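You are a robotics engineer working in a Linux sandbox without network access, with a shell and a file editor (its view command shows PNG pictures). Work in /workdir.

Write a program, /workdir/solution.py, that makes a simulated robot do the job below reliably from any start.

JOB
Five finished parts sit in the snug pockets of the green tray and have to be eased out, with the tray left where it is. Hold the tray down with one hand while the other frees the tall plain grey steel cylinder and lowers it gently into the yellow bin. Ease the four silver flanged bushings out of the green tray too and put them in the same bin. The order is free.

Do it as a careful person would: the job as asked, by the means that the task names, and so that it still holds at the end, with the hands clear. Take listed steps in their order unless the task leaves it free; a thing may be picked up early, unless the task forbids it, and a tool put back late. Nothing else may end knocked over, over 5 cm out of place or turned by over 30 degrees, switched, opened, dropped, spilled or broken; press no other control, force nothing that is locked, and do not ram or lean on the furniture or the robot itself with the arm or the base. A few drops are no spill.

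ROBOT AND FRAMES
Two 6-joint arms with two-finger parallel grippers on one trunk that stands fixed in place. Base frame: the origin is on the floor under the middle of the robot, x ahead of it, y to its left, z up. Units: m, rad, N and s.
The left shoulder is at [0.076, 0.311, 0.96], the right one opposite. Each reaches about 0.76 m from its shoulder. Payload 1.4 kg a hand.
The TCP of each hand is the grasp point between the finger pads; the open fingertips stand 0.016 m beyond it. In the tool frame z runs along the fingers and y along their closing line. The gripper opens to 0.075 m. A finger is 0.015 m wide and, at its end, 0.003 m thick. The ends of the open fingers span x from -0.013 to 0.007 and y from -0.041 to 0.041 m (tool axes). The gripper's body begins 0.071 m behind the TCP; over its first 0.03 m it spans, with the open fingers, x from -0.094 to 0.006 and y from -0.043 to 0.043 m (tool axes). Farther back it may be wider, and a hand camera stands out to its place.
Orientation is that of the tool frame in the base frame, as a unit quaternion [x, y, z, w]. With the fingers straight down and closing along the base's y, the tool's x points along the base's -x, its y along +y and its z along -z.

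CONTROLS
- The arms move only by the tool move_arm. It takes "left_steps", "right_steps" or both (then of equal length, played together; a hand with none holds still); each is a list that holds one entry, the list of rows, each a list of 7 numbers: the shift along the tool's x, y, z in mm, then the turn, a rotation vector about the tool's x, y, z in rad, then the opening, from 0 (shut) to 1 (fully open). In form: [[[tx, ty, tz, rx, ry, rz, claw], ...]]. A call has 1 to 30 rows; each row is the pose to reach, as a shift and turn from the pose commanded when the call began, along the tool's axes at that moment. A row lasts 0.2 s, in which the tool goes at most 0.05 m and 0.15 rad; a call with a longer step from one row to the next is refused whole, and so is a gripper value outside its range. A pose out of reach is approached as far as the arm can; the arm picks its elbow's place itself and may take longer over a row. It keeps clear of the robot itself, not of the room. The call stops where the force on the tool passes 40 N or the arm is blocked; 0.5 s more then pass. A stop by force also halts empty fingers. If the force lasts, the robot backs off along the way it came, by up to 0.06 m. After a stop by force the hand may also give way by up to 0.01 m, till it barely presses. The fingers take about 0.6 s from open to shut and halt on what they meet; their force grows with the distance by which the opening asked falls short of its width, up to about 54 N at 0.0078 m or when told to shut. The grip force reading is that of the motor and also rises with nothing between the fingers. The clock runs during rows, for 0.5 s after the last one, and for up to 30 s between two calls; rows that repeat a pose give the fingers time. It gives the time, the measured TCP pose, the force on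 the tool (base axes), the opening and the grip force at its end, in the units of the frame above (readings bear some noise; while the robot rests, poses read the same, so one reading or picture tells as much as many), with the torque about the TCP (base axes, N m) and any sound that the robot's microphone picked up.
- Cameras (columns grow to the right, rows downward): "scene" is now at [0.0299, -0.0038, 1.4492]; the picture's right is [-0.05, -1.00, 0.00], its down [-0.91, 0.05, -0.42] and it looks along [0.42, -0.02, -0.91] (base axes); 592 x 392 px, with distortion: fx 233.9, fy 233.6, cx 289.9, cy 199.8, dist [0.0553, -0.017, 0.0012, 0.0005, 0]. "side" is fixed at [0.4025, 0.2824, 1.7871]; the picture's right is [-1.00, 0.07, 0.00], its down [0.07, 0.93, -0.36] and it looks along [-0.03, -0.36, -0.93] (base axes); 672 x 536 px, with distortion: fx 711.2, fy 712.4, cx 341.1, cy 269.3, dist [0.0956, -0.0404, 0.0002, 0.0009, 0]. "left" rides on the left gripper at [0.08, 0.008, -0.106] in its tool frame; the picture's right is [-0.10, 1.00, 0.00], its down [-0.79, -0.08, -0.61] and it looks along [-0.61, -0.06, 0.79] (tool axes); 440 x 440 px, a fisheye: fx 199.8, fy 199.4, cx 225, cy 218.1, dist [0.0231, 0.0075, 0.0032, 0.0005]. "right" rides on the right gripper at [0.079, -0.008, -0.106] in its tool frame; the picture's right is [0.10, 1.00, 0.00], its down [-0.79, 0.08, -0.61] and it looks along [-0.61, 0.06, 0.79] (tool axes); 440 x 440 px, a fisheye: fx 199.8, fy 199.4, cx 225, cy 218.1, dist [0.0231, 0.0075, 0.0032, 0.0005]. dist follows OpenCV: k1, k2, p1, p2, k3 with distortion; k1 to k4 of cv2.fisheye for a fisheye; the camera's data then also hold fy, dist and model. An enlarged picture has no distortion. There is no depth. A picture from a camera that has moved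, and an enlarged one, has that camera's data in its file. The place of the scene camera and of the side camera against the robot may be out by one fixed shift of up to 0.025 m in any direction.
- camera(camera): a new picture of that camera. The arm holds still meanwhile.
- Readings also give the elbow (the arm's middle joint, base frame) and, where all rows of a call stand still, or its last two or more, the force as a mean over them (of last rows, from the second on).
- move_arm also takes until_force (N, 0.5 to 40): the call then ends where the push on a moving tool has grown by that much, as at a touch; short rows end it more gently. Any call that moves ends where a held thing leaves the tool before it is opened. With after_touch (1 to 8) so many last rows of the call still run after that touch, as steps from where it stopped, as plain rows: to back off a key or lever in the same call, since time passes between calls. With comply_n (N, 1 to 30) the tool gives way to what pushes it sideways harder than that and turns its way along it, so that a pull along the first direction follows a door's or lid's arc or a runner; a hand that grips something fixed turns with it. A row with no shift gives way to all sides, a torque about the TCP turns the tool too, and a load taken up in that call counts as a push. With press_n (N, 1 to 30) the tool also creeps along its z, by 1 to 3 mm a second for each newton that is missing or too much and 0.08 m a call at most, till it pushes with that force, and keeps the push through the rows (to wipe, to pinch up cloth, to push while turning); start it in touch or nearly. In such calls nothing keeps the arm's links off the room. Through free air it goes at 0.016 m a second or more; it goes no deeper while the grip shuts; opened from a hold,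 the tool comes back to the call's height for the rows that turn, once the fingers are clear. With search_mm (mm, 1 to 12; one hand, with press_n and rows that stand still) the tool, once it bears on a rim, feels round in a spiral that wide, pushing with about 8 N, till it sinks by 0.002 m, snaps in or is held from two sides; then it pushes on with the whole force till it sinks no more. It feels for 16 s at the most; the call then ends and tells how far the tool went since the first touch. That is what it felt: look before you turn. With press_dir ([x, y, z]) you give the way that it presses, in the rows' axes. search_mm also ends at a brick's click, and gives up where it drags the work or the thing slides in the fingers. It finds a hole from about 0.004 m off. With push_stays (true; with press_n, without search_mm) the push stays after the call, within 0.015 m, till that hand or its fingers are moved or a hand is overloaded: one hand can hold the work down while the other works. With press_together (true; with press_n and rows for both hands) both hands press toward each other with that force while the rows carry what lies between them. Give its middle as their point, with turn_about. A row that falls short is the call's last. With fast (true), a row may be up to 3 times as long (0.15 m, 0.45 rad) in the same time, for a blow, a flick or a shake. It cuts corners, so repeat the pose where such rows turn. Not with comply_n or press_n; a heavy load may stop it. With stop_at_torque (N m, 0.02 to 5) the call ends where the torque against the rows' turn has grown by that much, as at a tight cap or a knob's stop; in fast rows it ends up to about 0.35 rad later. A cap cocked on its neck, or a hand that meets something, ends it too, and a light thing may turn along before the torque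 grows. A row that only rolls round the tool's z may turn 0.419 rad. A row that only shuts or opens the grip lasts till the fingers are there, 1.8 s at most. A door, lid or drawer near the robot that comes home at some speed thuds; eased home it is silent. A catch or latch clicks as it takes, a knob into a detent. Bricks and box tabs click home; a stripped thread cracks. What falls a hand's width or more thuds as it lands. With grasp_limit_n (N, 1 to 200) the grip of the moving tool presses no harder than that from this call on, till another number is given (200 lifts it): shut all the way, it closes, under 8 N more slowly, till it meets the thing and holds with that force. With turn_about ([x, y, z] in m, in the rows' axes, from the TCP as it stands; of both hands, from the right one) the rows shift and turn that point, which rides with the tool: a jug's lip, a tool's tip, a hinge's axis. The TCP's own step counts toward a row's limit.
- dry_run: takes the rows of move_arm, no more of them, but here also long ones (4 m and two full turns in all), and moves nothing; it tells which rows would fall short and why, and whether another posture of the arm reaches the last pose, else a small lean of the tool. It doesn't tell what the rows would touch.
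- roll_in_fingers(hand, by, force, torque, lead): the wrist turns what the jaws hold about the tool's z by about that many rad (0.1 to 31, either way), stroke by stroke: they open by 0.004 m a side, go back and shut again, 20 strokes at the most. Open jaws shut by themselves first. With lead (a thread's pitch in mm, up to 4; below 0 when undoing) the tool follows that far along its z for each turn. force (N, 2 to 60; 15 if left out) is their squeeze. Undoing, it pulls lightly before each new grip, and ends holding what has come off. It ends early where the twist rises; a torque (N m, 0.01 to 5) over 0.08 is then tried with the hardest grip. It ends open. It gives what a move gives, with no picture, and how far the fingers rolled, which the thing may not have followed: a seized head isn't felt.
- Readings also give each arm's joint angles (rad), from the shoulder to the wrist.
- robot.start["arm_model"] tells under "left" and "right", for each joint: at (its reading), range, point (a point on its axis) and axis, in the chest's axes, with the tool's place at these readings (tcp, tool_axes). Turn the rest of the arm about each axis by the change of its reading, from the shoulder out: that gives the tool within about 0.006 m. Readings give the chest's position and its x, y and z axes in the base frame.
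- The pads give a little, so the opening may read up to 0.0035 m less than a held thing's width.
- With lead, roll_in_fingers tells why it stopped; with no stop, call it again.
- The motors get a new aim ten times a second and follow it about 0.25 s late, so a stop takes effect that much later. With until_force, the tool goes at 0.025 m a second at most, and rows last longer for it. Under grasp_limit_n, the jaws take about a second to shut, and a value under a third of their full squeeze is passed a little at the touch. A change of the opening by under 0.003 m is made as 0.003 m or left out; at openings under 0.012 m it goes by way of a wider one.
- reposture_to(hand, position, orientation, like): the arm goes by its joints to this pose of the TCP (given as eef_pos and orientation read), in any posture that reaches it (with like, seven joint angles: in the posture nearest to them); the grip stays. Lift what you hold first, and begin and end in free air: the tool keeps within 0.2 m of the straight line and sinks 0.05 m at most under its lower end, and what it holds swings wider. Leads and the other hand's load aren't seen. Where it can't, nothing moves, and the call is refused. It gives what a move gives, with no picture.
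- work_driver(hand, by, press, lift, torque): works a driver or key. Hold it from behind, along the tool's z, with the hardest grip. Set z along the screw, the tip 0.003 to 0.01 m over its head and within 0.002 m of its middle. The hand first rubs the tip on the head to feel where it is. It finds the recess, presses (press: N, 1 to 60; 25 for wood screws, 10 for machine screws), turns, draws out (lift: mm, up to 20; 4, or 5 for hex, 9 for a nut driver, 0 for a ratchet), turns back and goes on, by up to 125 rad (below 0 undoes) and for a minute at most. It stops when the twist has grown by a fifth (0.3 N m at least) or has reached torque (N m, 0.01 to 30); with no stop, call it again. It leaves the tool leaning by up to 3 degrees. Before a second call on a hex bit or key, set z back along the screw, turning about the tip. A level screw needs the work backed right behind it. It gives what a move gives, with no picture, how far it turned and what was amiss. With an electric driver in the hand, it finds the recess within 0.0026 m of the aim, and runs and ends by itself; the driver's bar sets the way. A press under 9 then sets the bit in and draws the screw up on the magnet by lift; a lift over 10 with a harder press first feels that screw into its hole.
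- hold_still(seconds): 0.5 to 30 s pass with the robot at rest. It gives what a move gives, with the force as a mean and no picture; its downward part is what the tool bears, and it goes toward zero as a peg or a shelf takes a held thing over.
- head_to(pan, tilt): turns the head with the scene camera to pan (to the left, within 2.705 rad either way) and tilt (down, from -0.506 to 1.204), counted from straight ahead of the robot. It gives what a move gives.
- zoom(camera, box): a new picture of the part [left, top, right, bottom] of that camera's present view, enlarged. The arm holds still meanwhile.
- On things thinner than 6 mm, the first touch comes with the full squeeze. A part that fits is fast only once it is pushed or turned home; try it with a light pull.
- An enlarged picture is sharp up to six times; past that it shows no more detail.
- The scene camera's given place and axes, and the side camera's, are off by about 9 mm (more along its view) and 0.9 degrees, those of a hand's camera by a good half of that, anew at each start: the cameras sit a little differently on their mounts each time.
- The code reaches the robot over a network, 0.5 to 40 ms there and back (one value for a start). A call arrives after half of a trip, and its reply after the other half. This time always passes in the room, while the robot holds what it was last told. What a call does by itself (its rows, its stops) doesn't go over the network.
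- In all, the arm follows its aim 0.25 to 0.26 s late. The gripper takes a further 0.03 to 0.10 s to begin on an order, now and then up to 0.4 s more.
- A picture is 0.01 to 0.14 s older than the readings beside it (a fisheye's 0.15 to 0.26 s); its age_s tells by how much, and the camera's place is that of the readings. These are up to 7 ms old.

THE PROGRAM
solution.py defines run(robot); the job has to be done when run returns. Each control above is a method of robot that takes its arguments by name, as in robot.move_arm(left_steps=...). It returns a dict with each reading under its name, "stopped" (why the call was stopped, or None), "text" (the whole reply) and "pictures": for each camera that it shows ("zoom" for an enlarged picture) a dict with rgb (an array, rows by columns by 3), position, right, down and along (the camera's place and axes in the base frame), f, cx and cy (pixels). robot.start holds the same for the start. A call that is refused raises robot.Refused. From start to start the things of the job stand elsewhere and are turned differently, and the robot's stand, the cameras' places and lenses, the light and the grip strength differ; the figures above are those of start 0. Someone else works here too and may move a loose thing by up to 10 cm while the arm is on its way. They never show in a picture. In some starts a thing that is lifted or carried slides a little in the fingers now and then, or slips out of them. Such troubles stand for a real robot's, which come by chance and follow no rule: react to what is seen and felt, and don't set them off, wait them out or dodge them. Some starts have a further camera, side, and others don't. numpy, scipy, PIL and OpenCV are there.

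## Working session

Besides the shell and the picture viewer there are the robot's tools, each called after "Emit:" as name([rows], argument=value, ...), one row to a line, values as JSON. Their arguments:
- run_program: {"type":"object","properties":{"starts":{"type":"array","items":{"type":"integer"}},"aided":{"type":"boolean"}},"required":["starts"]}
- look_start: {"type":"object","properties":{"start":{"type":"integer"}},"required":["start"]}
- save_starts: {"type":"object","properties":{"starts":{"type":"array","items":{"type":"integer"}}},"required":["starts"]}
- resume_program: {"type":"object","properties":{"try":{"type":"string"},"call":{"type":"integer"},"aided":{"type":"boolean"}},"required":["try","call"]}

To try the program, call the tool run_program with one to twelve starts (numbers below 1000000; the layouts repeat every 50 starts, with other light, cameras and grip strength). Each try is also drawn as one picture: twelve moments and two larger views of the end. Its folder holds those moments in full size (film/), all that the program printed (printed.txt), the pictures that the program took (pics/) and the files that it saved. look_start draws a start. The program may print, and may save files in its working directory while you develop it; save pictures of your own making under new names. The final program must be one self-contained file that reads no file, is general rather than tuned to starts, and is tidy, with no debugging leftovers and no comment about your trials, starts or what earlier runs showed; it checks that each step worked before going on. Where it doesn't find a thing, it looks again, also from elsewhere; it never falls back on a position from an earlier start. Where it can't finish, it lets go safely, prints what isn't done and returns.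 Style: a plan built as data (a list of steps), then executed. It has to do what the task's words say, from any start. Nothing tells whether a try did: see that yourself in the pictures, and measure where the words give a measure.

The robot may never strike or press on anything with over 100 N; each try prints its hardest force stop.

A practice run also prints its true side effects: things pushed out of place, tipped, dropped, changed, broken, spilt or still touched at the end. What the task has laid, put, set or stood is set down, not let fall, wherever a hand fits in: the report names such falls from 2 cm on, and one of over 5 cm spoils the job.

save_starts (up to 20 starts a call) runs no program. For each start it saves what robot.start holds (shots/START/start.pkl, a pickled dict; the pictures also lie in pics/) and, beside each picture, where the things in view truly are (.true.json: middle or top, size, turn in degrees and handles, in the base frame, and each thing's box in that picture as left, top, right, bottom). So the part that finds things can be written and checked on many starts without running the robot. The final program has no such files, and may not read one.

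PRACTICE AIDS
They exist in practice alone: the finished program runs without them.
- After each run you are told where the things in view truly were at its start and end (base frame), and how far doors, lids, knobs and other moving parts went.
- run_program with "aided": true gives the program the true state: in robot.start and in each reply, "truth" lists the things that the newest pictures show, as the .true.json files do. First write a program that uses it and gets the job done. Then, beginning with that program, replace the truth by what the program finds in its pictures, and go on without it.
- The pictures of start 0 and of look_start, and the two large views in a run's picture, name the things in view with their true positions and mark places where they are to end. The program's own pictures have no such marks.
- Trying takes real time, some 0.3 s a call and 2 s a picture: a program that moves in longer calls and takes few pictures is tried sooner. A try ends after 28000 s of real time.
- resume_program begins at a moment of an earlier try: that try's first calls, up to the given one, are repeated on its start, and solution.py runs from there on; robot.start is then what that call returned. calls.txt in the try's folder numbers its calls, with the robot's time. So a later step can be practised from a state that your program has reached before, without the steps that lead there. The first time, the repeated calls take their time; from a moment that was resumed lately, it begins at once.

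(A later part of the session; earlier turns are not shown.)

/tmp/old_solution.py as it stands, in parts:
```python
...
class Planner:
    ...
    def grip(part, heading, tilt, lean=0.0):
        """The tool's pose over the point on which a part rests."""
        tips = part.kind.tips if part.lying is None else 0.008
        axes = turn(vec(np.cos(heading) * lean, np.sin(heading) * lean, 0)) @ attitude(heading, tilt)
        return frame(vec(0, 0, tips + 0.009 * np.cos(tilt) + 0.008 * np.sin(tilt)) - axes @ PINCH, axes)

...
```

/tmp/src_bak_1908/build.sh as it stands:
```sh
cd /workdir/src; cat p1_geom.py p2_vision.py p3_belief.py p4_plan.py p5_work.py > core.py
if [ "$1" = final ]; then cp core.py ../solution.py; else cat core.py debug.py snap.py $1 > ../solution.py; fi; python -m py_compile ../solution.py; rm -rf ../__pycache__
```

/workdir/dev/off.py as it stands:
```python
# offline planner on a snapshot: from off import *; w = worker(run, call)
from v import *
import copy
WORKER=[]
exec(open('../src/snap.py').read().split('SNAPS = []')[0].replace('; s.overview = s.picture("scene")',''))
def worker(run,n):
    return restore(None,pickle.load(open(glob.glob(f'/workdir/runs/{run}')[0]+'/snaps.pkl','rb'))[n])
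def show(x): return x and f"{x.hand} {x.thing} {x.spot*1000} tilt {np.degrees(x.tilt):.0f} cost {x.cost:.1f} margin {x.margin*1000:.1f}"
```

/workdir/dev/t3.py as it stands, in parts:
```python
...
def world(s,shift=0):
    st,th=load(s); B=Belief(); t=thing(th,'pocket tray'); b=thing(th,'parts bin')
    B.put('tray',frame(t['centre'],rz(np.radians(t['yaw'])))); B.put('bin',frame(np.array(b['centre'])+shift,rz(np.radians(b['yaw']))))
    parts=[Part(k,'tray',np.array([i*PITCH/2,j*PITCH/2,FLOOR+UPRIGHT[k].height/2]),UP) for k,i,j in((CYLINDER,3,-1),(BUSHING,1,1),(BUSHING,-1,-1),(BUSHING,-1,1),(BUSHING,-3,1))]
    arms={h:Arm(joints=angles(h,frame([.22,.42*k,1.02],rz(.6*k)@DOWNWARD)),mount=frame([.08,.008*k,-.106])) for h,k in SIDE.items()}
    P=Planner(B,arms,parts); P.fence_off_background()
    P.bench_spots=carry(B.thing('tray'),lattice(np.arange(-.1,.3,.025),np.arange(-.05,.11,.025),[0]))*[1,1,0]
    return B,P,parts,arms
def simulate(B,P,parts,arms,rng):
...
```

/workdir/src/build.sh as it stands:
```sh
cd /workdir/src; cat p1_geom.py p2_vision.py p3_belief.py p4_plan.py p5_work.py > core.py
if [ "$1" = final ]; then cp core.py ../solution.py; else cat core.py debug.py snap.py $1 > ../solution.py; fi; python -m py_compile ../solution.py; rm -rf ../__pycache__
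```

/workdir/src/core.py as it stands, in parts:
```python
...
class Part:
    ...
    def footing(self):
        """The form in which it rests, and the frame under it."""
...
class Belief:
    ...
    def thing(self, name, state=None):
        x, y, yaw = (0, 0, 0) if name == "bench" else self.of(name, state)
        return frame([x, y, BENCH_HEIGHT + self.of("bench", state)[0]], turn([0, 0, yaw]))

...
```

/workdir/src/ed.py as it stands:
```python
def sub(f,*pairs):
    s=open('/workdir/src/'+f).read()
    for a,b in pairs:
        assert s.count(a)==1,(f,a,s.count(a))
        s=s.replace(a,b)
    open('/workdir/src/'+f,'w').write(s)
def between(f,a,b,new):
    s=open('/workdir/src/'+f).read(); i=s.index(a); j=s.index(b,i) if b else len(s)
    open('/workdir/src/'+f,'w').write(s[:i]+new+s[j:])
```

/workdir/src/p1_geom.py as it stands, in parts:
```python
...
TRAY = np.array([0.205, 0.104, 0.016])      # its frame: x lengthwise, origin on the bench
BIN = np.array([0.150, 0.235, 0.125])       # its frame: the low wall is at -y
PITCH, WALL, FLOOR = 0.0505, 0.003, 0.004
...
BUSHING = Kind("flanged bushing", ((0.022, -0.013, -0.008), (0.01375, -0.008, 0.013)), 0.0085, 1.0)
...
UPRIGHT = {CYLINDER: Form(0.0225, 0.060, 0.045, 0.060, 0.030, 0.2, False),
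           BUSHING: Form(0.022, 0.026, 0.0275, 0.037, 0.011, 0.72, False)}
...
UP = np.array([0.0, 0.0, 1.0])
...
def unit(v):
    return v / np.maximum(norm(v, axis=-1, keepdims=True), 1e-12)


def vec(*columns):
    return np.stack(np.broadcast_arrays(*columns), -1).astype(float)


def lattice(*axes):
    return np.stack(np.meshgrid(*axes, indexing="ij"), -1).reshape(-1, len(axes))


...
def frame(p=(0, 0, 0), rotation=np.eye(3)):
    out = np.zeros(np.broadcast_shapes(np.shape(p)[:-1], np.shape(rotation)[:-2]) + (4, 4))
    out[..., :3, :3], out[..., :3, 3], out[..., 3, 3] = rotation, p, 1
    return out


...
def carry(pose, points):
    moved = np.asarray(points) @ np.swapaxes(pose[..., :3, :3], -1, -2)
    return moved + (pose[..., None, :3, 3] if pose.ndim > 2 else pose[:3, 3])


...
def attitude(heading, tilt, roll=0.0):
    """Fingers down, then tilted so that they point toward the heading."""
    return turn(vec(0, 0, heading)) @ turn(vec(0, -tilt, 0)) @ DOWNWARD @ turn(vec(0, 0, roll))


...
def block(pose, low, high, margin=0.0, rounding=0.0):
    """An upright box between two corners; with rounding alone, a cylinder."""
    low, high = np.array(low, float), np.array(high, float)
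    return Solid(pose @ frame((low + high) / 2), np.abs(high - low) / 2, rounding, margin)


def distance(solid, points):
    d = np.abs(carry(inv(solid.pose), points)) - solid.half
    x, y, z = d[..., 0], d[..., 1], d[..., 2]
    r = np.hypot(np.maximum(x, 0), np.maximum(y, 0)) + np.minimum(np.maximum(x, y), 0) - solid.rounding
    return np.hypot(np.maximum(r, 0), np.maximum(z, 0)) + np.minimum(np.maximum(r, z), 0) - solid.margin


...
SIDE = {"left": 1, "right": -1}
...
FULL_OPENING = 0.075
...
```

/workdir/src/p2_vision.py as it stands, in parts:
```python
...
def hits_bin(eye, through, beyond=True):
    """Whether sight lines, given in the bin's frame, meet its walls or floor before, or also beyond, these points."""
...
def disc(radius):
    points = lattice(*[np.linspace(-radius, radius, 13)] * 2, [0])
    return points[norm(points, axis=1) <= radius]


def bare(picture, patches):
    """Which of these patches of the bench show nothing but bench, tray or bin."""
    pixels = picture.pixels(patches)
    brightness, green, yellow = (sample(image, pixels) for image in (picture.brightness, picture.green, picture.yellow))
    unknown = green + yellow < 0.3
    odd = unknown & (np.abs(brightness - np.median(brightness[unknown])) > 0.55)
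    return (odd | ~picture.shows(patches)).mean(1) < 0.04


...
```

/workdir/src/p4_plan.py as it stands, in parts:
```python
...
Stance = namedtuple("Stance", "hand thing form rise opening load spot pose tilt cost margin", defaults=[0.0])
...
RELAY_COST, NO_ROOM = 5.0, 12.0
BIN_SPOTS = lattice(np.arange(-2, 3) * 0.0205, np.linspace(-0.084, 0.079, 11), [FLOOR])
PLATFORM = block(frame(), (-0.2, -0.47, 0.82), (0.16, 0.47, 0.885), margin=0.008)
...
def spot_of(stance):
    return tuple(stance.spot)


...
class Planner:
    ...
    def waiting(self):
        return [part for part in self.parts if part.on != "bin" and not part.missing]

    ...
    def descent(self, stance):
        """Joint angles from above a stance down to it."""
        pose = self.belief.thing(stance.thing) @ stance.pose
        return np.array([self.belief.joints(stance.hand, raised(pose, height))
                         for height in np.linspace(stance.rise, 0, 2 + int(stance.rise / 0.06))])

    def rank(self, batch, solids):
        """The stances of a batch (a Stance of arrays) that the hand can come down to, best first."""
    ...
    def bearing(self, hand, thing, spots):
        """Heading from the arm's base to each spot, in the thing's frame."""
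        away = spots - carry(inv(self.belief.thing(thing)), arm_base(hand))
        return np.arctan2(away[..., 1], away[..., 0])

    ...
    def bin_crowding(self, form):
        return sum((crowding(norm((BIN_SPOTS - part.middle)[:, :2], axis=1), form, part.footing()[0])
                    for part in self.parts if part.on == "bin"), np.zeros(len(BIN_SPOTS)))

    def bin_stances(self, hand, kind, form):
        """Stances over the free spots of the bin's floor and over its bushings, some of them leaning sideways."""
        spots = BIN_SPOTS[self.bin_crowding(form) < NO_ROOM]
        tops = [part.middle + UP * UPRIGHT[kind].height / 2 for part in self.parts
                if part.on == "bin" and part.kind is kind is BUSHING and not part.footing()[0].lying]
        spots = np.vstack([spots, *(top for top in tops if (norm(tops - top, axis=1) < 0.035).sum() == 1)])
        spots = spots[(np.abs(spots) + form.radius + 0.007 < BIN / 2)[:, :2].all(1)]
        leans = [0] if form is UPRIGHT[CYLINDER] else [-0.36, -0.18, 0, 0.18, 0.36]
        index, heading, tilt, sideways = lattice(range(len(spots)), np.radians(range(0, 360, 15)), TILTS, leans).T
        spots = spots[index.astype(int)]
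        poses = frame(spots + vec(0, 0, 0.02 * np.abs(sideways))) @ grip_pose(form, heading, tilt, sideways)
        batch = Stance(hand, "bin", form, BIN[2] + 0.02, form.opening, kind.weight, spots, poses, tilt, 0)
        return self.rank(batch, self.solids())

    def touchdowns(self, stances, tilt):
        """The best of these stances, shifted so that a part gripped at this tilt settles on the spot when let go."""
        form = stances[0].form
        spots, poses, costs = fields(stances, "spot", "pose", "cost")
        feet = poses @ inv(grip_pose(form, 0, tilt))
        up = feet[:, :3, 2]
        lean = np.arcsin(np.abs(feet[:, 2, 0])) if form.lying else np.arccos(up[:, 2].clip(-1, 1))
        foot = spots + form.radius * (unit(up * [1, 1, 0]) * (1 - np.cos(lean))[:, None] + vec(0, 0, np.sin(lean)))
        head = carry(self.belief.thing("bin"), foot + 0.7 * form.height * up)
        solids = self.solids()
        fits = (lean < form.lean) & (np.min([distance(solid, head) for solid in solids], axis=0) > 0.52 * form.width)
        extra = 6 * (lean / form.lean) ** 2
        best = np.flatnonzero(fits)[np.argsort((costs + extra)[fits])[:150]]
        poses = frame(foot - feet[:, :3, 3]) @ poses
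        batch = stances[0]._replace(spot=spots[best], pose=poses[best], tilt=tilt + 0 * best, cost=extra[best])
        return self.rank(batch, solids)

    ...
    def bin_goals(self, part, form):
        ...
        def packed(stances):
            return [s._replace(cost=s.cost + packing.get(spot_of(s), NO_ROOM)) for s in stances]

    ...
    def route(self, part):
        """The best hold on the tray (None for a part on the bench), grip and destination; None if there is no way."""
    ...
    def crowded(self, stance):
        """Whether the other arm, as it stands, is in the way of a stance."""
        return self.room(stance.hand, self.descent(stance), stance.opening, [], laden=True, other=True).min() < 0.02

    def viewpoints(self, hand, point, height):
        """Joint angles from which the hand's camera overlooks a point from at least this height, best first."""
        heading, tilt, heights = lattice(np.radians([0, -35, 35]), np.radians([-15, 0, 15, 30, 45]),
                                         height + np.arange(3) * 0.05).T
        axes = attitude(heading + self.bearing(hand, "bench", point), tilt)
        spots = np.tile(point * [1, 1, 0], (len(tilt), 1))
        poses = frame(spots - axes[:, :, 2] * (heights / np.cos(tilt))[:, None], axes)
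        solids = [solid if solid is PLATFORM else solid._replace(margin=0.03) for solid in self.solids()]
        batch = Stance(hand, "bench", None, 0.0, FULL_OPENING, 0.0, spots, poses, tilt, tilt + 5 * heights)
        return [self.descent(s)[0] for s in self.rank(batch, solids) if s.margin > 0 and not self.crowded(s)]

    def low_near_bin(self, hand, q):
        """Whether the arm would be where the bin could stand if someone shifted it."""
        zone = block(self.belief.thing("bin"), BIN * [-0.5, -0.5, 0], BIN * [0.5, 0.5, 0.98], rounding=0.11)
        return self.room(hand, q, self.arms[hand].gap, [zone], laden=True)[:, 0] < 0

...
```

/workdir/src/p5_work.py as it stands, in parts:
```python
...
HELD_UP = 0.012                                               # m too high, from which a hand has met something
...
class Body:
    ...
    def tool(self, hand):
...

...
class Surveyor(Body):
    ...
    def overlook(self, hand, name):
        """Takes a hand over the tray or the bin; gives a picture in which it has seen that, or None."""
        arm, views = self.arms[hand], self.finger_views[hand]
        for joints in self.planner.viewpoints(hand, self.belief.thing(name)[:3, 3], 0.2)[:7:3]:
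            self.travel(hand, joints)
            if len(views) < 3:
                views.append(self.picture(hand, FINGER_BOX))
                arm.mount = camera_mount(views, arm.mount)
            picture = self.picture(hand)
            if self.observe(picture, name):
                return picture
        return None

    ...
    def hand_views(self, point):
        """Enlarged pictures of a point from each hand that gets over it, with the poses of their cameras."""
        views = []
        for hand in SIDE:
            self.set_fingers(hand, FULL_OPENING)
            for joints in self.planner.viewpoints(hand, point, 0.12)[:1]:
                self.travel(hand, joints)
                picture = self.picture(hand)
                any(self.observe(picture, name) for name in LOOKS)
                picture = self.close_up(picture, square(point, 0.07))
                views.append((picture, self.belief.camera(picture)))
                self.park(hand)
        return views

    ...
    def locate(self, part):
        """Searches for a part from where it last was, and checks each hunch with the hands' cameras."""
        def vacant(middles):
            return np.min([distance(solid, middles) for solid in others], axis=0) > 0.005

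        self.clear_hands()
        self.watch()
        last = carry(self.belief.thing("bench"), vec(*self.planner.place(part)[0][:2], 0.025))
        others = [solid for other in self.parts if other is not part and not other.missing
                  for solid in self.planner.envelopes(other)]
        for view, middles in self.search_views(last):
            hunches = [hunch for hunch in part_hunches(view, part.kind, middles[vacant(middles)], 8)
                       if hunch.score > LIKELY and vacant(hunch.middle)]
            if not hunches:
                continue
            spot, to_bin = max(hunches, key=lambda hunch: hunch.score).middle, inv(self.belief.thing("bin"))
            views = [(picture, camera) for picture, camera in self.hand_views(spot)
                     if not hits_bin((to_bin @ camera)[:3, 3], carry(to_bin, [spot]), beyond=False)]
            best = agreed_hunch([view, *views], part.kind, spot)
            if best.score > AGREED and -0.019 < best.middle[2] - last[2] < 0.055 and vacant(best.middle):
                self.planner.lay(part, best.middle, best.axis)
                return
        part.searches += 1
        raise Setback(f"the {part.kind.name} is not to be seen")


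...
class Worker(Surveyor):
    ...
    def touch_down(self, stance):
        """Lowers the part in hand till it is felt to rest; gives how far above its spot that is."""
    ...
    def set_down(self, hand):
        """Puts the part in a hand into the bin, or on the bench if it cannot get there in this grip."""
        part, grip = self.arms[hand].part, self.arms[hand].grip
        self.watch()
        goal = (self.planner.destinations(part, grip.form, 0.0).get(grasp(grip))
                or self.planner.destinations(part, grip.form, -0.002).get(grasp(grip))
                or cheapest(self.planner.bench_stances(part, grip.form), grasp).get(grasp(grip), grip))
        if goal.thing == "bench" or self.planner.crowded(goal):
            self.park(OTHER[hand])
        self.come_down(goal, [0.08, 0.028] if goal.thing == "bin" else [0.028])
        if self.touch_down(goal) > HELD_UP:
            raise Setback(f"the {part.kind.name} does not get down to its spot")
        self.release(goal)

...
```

View /workdir/view/a.png

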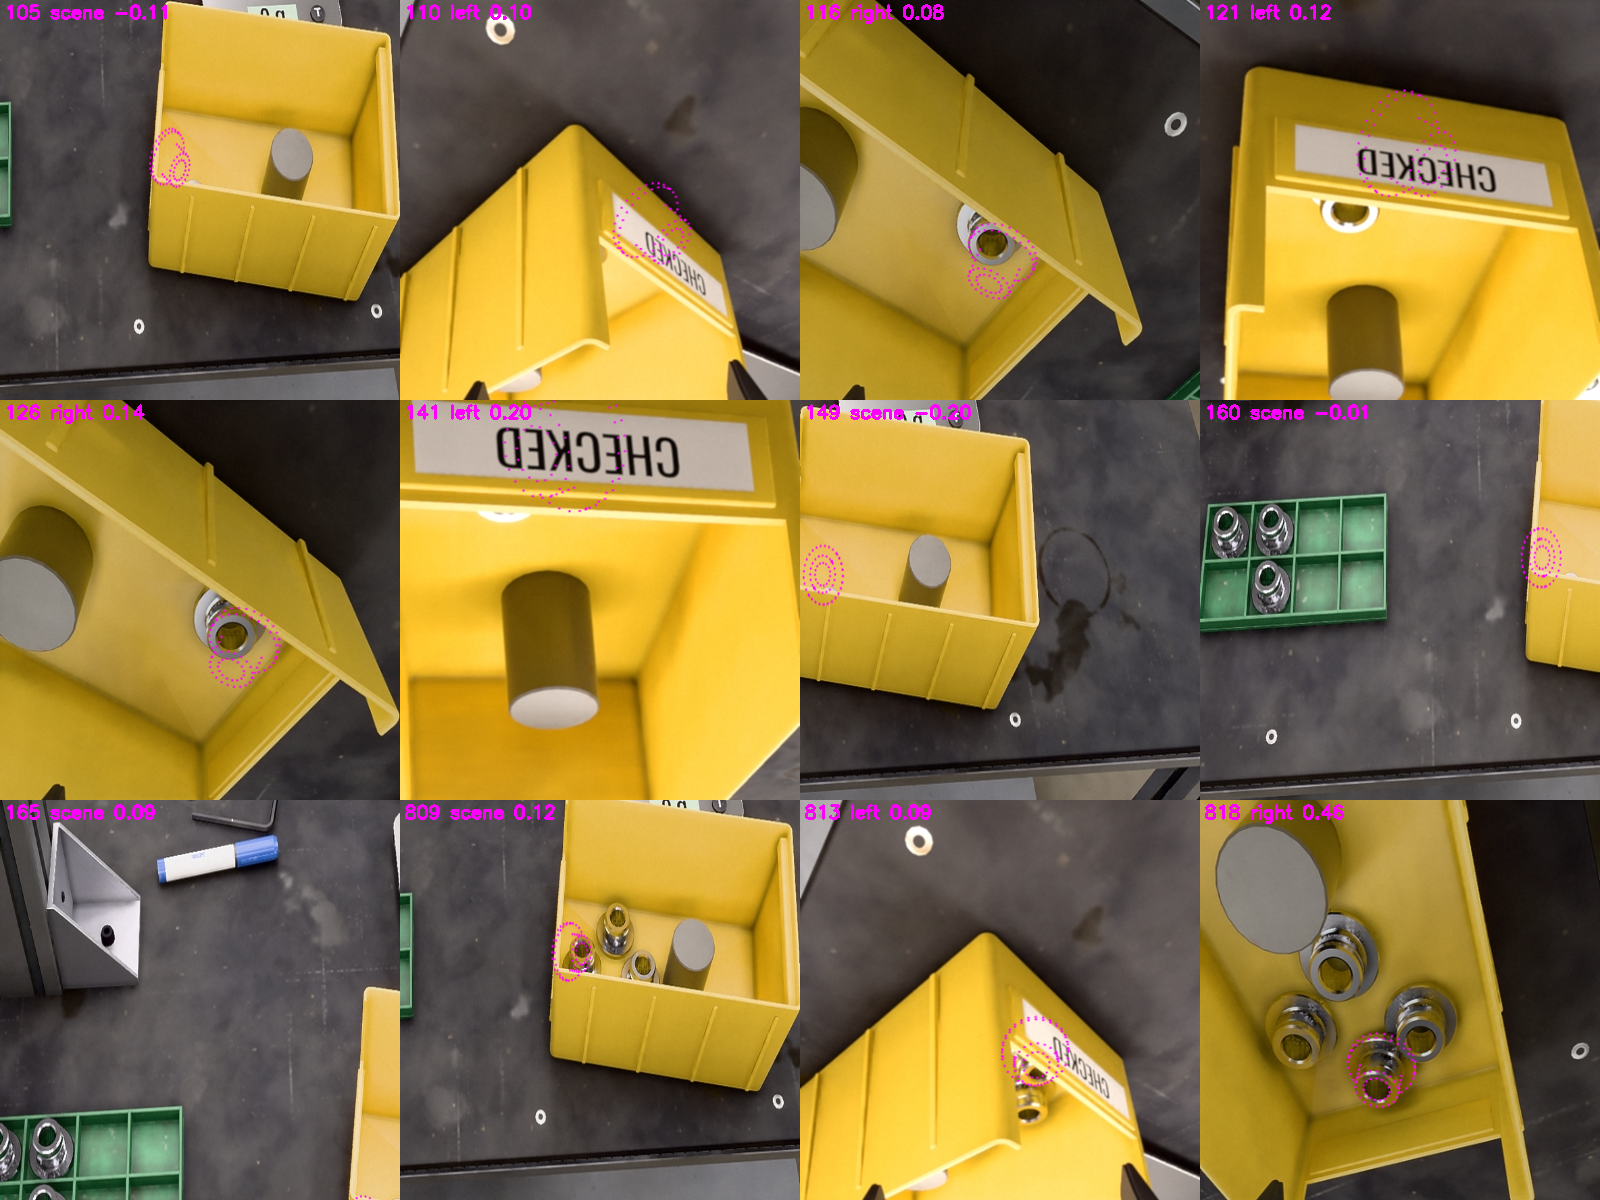

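```bash
cd /workdir/src; cat > /tmp/e.py <<'EOF'
from ed import *
sub('p2_vision.py',
('''def bare(picture, patches):''','''def walled_off(eye, spot):
    """The share of a part at this spot that the bin hides from an eye; both in the bin's frame."""
    foot = vec(*spot[:2], 0.01)
    patch = foot + disc(0.03)
    return hits_bin(eye, patch[~hits_bin(foot, patch, beyond=False)], beyond=False).mean()


def bare(picture, patches):'''))
between('p4_plan.py','    def viewpoints(','    def low_near_bin','''    def viewpoints(self, hand, point, close=False):
        """Joint angles from which the hand's camera overlooks a point, best first; close ones see past the bin."""
        heights, reaches = ([0.12, 0.17, 0.22], [0, 0.07, 0.13]) if close else ([0.2, 0.25, 0.3], [0])
        heading, tilt, height, reach = lattice(np.radians([0, -35, 35]), np.radians([-15, 0, 15, 30, 45]),
                                               heights, reaches).T
        axes = attitude(heading + self.bearing(hand, "bench", point), tilt)
        spots = np.tile(point * [1, 1, 0], (len(tilt), 1))
        poses = frame(spots, axes) @ frame(vec(-reach, 0, -height / np.cos(tilt)))
        costs = tilt + 5 * height + 2 * reach
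        if close:
            to_bin = inv(self.belief.thing("bin")) @ self.belief.thing("bench")
            eyes = (to_bin @ poses @ self.arms[hand].mount)[:, :3, 3]
            costs += [8 * walled_off(eye, carry(to_bin, spots[0])) for eye in eyes]
        solids = [solid if solid is PLATFORM else solid._replace(margin=0.03) for solid in self.solids()]
        batch = Stance(hand, "bench", None, 0.0, FULL_OPENING, 0.0, spots, poses, tilt, costs)
        return [self.descent(s)[0] for s in self.rank(batch, solids) if s.margin > 0 and not self.crowded(s)]

''')
between('p4_plan.py','    def bin_stances(','        spots = spots[(np.abs(spots)','''    def free_tops(self):
        """The tops of the parts that stand in the bin with nothing on them and room for a bushing under its rim."""
        tops = [part.middle + UP * UPRIGHT[part.kind].height / 2 for part in self.parts
                if part.on == "bin" and not part.footing()[0].lying]
        return [top for top in tops if top[2] + UPRIGHT[BUSHING].height < BIN[2]
                and not any(other[2] > top[2] and norm((other - top)[:2]) < 0.025 for other in tops)]

    def bin_stances(self, hand, kind, form):
        """Stances over the free spots of the bin's floor and over its parts, some of them leaning sideways."""
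        spots = np.vstack([BIN_SPOTS[self.bin_crowding(form) < NO_ROOM], *self.free_tops() * (kind is BUSHING)])
''')
sub('p4_plan.py',
("packing.get(spot_of(s), NO_ROOM)) for s in stances]","packing.get(spot_of(s), NO_ROOM * s.spot[2] / 0.03)) for s in stances]"))
sub('p5_work.py',
("self.belief.thing(name)[:3, 3], 0.2)[:7:3]","self.belief.thing(name)[:3, 3])[:7:3]"),
("self.planner.viewpoints(hand, point, 0.12)","self.planner.viewpoints(hand, point, close=True)"),
("if not hits_bin((to_bin @ camera)[:3, 3], carry(to_bin, [spot]), beyond=False)]","if walled_off((to_bin @ camera)[:3, 3], carry(to_bin, spot)) < 0.35]"),
("""        if self.touch_down(goal) > HELD_UP:
""","""        slack = grip.form.height - grip.form.tips + 0.005   # by which a part can slide down in the fingers
        if self.touch_down(goal) > slack:
"""))
EOF
PYTHONPATH=. python /tmp/e.py; bash build.sh; cd ../dev; cat t3.py par.sh; cat > t17.py <<'EOF'
from off import *
s=worker('037_start316',365)
for p in s.planner.waiting(): r=s.planner.route(p); print(r and [show(x) for x in r])
s=worker('037_start318',106); B=s.belief.thing('bin')
for sp in ([.025,-.067,.025],[0,-.055,.025],[0,.055,.025],[.045,.09,.025],[-.045,-.09,.025],[.1,0,.025],[-.1,0,.025],[0,-.145,.025]):
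    row=[]
    for h in SIDE:
        t=time.process_time(); q=s.planner.viewpoints(h,carry(B,sp),close=True)
        if q: T=s.belief.tool(h,q[0]); C=T@s.arms[h].mount; row.append(f"{h} hidden {walled_off((inv(B)@C)[:3,3],np.array(sp)):.2f} off-axis {np.degrees(np.arccos(unit(carry(inv(C)@B,sp))[2])):.0f} dist {norm(carry(inv(C)@B,sp)):.2f} {time.process_time()-t:.1f}s")
    print(sp,*row,sep=' | ')
EOF
python t17.py
```

```text
from common import *
import sys,time
exec(open('../src/core.py').read())
def world(s,shift=0):
    st,th=load(s); B=Belief(); t=thing(th,'pocket tray'); b=thing(th,'parts bin')
    B.put('tray',frame(t['centre'],rz(np.radians(t['yaw'])))); B.put('bin',frame(np.array(b['centre'])+shift,rz(np.radians(b['yaw']))))
    parts=[Part(k,'tray',np.array([i*PITCH/2,j*PITCH/2,FLOOR+UPRIGHT[k].height/2]),UP) for k,i,j in((CYLINDER,3,-1),(BUSHING,1,1),(BUSHING,-1,-1),(BUSHING,-1,1),(BUSHING,-3,1))]
    arms={h:Arm(joints=angles(h,frame([.22,.42*k,1.02],rz(.6*k)@DOWNWARD)),mount=frame([.08,.008*k,-.106])) for h,k in SIDE.items()}
    P=Planner(B,arms,parts); P.fence_off_background()
    P.bench_spots=carry(B.thing('tray'),lattice(np.arange(-.1,.3,.025),np.arange(-.05,.11,.025),[0]))*[1,1,0]
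    return B,P,parts,arms
def simulate(B,P,parts,arms,rng):
    out=[]
    while True:
        todo=[p for p in parts if p.on!='bin' and not p.lost]
        if not todo: break
        p,route=next(((p,r) for p in todo for r in [P.route(p)] if r),(None,None))
        if p is None: out.append('FAIL'+str([(p.kind.name[0],p.on,[(len(P.grips(h,p,p.footing()[0],p.on,p.footing()[1][None])),len(P.bin_stances(h,p.kind,p.footing()[0])),len(P.holds(OTHER[h]))) for h in SIDE]) for p in todo])); break
        txt=p.kind.name[0].replace('f','').replace('s','C:')
        for n in range(4):
            if not route: txt+='STUCK'; p.lost=True; break
            hold,grip,goal=route
            for a in arms.values(): a.load=0
            if hold:
                same=arms[hold.hand].stance is not None and arms[hold.hand].stance.pose is hold.pose
                arms[hold.hand].load=-5; arms[hold.hand].stance=hold; txt+='=' if same else 'h%d'%np.degrees(hold.tilt+.001)
            arms[grip.hand].stance=None
            lean=np.degrees(np.arccos(min(1,(goal.pose@inv(grip_pose(goal.form,0,goal.tilt)))[2,2])))
            txt+='%s%d'%(grip.hand[0].upper(),np.degrees(grip.tilt+.001))+('/%.0f(%.0f)'%(lean,goal.cost) if goal.thing=='bin' else '')
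            p.on=goal.thing;p.middle=goal.spot+UP*goal.form.height/2+rng.normal(0,.002,3)*[1,1,0]; p.seated=False
            if p.on=='bin': break
            route=P.route(p)
        else: txt+='LOOP'; p.lost=True
        out.append(txt)
    return ' | '.join(out)
if __name__=='__main__':
  for s in eval(sys.argv[1]):
    try: W=world(s)
    except IndexError: print(s,'no truth'); continue
    t0=time.time(); print(s,simulate(*W,np.random.default_rng(s)),'%.0fs'%(time.time()-t0),flush=True)
export OMP_NUM_THREADS=1 OPENBLAS_NUM_THREADS=1; timeout 560 python $1 "range(0,50,2)" > o1.txt 2>&1 & timeout 560 python $1 "range(1,50,2)" > o2.txt 2>&1; wait; sort -n -s o1.txt o2.txt
['right tray [ 75.8 -25.2   4. ] tilt 35 cost 3.0 margin 3.5', 'left tray [-75.8  25.2   4. ] tilt 40 cost 2.3 margin 6.2', 'left bin [ 1.6 46.1 64. ] tilt 40 cost 27.1 margin 5.8']
['right tray [ 75.8 -25.2   4. ] tilt 35 cost 3.8 margin 3.0', 'left tray [-25.2  25.2   4. ] tilt 40 cost 2.5 margin 5.1', 'left bin [ 1.6 46.1 64. ] tilt 40 cost 27.1 margin 5.8']
[0.025, -0.067, 0.025] | left hidden 0.35 off-axis 42 dist 0.26 0.1s | right hidden 0.00 off-axis 34 dist 0.26 0.1s
[0, -0.055, 0.025] | left hidden 0.07 off-axis 42 dist 0.26 0.1s | right hidden 0.00 off-axis 34 dist 0.26 0.1s
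[0, 0.055, 0.025] | left hidden 0.00 off-axis 23 dist 0.42 0.0s | right hidden 0.00 off-axis 34 dist 0.26 0.1s
[0.045, 0.09, 0.025] | left hidden 0.00 off-axis 23 dist 0.42 0.0s | right hidden 0.00 off-axis 48 dist 0.26 0.1s
[-0.045, -0.09, 0.025] | left hidden 0.00 off-axis 41 dist 0.33 0.1s | right hidden 0.00 off-axis 20 dist 0.27 0.1s
[0.1, 0, 0.025] | left hidden 0.00 off-axis 13 dist 0.25 0.1s | right hidden 0.00 off-axis 20 dist 0.27 0.1s
[-0.1, 0, 0.025] | left hidden 0.75 off-axis 23 dist 0.42 0.0s | right hidden 0.24 off-axis 48 dist 0.23 0.1s
[0, -0.145, 0.025] | left hidden 0.00 off-axis 13 dist 0.25 0.1s | right hidden 0.00 off-axis 32 dist 0.23 0.1s
```

```bash
cd /workdir/src; cat > /tmp/e.py <<'EOF'
from ed import *
sub('p4_plan.py',("extra = 6 * (lean / form.lean) ** 2","extra = np.where(spots[:, 2] > FLOOR, 30, 6) * (lean / form.lean) ** 2"))
EOF
PYTHONPATH=. python /tmp/e.py; bash build.sh; cd ../dev; cat > t18.py <<'EOF'
from t3 import *
for s in eval(sys.argv[1]):
    rng=np.random.default_rng(s+1000)
    try:
        while True:
            a=rng.uniform(-np.pi,np.pi); sh=rng.uniform(.06,.1)*vec(np.cos(a),np.sin(a),0); W=world(s,sh); B=W[0]
            pts=carry(B.thing('bin'),lattice(np.linspace(-.075,.075,5),np.linspace(-.118,.118,7),[0]))
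            if distance(block(B.thing('tray'),-TRAY/2,TRAY/2),pts).min()>.02: break
    except IndexError: print(s,'no truth'); continue
    print(s,(B.thing('bin')[:2,3]*1000).round(),(sh[:2]*1000).round(),simulate(*W,rng),flush=True)
EOF
sed -i 's/timeout 560/timeout 1500/g' par.sh; bash par.sh t18.py | cut -c1-210
```

```text
Still running in the background as job /tmp/bash_jobs.1000/c4d13f9d33c1 (pid 10160).
```

```bash
cd /workdir/dev; ls /tmp/bash_jobs.1000/c4d13f9d33c1; cat /tmp/bash_jobs.1000/c4d13f9d33c1/rc 2>/dev/null; tail -40 /tmp/bash_jobs.1000/c4d13f9d33c1/stdout; wc -l o1.txt o2.txt; grep -hE "FAIL|STUCK|LOOP" o1.txt o2.txt | head -30
```

```text
pid
stderr
stdout
waiter
  14 o1.txt
  14 o2.txt
  28 total
```

```bash
cd /workdir/src; wc -l p?_*.py; awk 'length>120' p?_*.py; cat build.sh; python /tmp/lint.py | grep -v " [xyzid]$"
```

```text
  231 p1_geom.py
  470 p2_vision.py
  122 p3_belief.py
  437 p4_plan.py
  560 p5_work.py
 1820 total
cd /workdir/src; cat p1_geom.py p2_vision.py p3_belief.py p4_plan.py p5_work.py > core.py
if [ "$1" = final ]; then cp core.py ../solution.py; else cat core.py debug.py snap.py $1 > ../solution.py; fi; python -m py_compile ../solution.py; rm -rf ../__pycache__
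once: ['run']
```

```bash
cd /workdir/dev; cat o1.txt o2.txt; cat t18.py; cat par.sh; ps aux | grep t18 | head
```

```text
0 [ 528. -197.] [ 67. -12.] C:h25R10/0(3) | =R30/20(3) | =R48/7(2) | h52R30/14(2) | =R48/13(4)
2 [ 505. -321.] [ 54. -51.] C:h25R0/0(2) | h35R30/10(2) | =R48/12(3) | =R48/21(3) | h52R40/14(2)
4 [ 460. -176.] [-65.  -0.] C:h25R48/0(4) | h15R55/10(3) | h35L30/10(3) | =L30/23(3) | =L48/12(3)
6 [ 541. -300.] [ 44. -72.] C:h15R30/0(7) | =R40/22(4) | h52R40/14(4) | =R48/21(4) | =R55/22(5)
8 [ 368. -329.] [-46. -80.] C:h25R-9/0(1) | h35R30/10(2) | =R48/12(3) | =R48/18(3) | h52R40/14(2)
10 [ 424. -171.] [-67. -46.] C:h25R55/0(7) | h52L20R30/0(2) | h52L20R20/10(1) | h52L48/12(3) | =L48/7(3)
12 [538. -22.] [ 32. -86.] C:h15R48/0(7) | h52L20/23(7) | =L10/14(6) | =L0/23(5) | =L30/23(6)
14 [ 571. -354.] [ 77. -33.] C:h25R48/0(5) | h25R40/20(3) | =R48/13(4) | =R55/10(3) | h25L20R10/10(2)
16 [ 542. -129.] [-11. -77.] C:h25R55/0(6) | =R55/10(4) | h35L55/10(4) | =L10R20/10(1) | h35L10R20/10(2)
18 [ 542. -171.] [65. 44.] C:h25R30/0(7) | =R48/30(6) | h25L48/12(5) | h45R55/27(5) | h25L30R10/10(2)
20 [ 516. -268.] [63. 34.] C:h25R0/0(2) | =R55/10(2) | h52R30/10(2) | =R40/14(2) | =R40/13(3)
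22 [ 370. -292.] [-97.  -0.] C:h25R48/0(3) | h25R48/18(3) | =R55/10(4) | h45R55/18(3) | h25L30R20/10(1)
24 [ 445. -431.] [ 31. -63.] C:h25R-9/0(2) | h35R20/10(1) | =R48/0(3) | =R40/14(3) | h52R30/10(2)
26 [ 406. -224.] [-40. -74.] C:h25R-19/0(2) | h25R40/10(2) | =R48/21(4) | =R55/10(3) | h25L30R20/10(2)
1 [ 442. -228.] [46. 39.] C:h25R0/0(1) | h35R20/10(1) | =R48/12(3) | =R48/7(3) | h52R30/10(2)
3 [ 487. -440.] [-27. -65.] C:h15R20/0(1) | =R40/14(3) | h52R30/21(3) | =R40/14(3) | =R48/12(3)
5 [ 379. -214.] [-85. -48.] C:h25R-9/0(3) | h25R30/20(2) | =R48/7(2) | h52R40/10(2) | h15L40/18(6)
7 [ 367. -333.] [-84. -40.] C:h25R-9/0(2) | h35R30/20(2) | =R48/7(3) | =R48/18(3) | h52R40/14(3)
9 [ 453. -389.] [-69. -25.] C:h15R20/0(4) | =R48/22(3) | h52R30/14(2) | =R40/14(3) | =R48/7(3)
11 [ 414. -295.] [ 18. -81.] C:h25R0/0(1) | =R48/12(3) | h52R20/10(1) | =R30/10(1) | =R40/10(2)
13 [444. -85.] [-17.  61.] C:h15R48/0(5) | =R55/12(3) | h35L0/23(4) | =L30/21(3) | =L40/8(3)
15 [ 556. -424.] [ 54. -65.] C:h25R48/0(3) | h35R30/10(2) | =R48/13(3) | =R48/0(3) | h52R40/10(2)
17 [ 381. -393.] [-81.  46.] C:h25R0/0(2) | h35R20/10(2) | =R48/7(2) | =R48/21(3) | h52R40/14(2)
19 [ 521. -279.] [-16. -74.] C:h25R48/0(2) | =R40/14(3) | =R48/22(3) | h52R48/8(2) | h52R55/7(3)
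21 [ 539. -139.] [ 45. -45.] C:h15R40/0(4) | =R40/10(2) | =R55/10(3) | h45R48/0(2) | h25L48/12(4)
23 [528. -85.] [ 51. -82.] C:h25R40/0(4) | =R55/18(4) | h35L20/10(3) | =L40/8(3) | =L30/21(3)
25 [ 379. -265.] [-37. -60.] C:h25R-9/0(1) | h35R20/10(1) | h15L40/10(2) | h52R30/10(2) | =R40/10(2)
27 [ 407. -222.] [-81. -14.] C:h25R55/0(2) | h25R55/10(4) | h25R55/12(2) | h35L30R20/10(1) | h35L48/7(5)
from t3 import *
for s in eval(sys.argv[1]):
    rng=np.random.default_rng(s+1000)
    try:
        while True:
            a=rng.uniform(-np.pi,np.pi); sh=rng.uniform(.06,.1)*vec(np.cos(a),np.sin(a),0); W=world(s,sh); B=W[0]
            pts=carry(B.thing('bin'),lattice(np.linspace(-.075,.075,5),np.linspace(-.118,.118,7),[0]))
            if distance(block(B.thing('tray'),-TRAY/2,TRAY/2),pts).min()>.02: break
    except IndexError: print(s,'no truth'); continue
    print(s,(B.thing('bin')[:2,3]*1000).round(),(sh[:2]*1000).round(),simulate(*W,rng),flush=True)
export OMP_NUM_THREADS=1 OPENBLAS_NUM_THREADS=1; timeout 1500 python $1 "range(0,50,2)" > o1.txt 2>&1 & timeout 1500 python $1 "range(1,50,2)" > o2.txt 2>&1; wait; sort -n -s o1.txt o2.txt
agent    10171  0.0  0.1   5260  4168 ?        S    21:07   0:00 bash par.sh t18.py
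agent    10173  0.0  0.0   7696  3228 ?        S    21:07   0:00 timeout 1500 python t18.py range(0,50,2)
agent    10174  0.0  0.0   7696  3180 ?        S    21:07   0:00 timeout 1500 python t18.py range(1,50,2)
agent    10241  0.0  0.0   4320  2604 ?        S    21:19   0:00 grep t18
```

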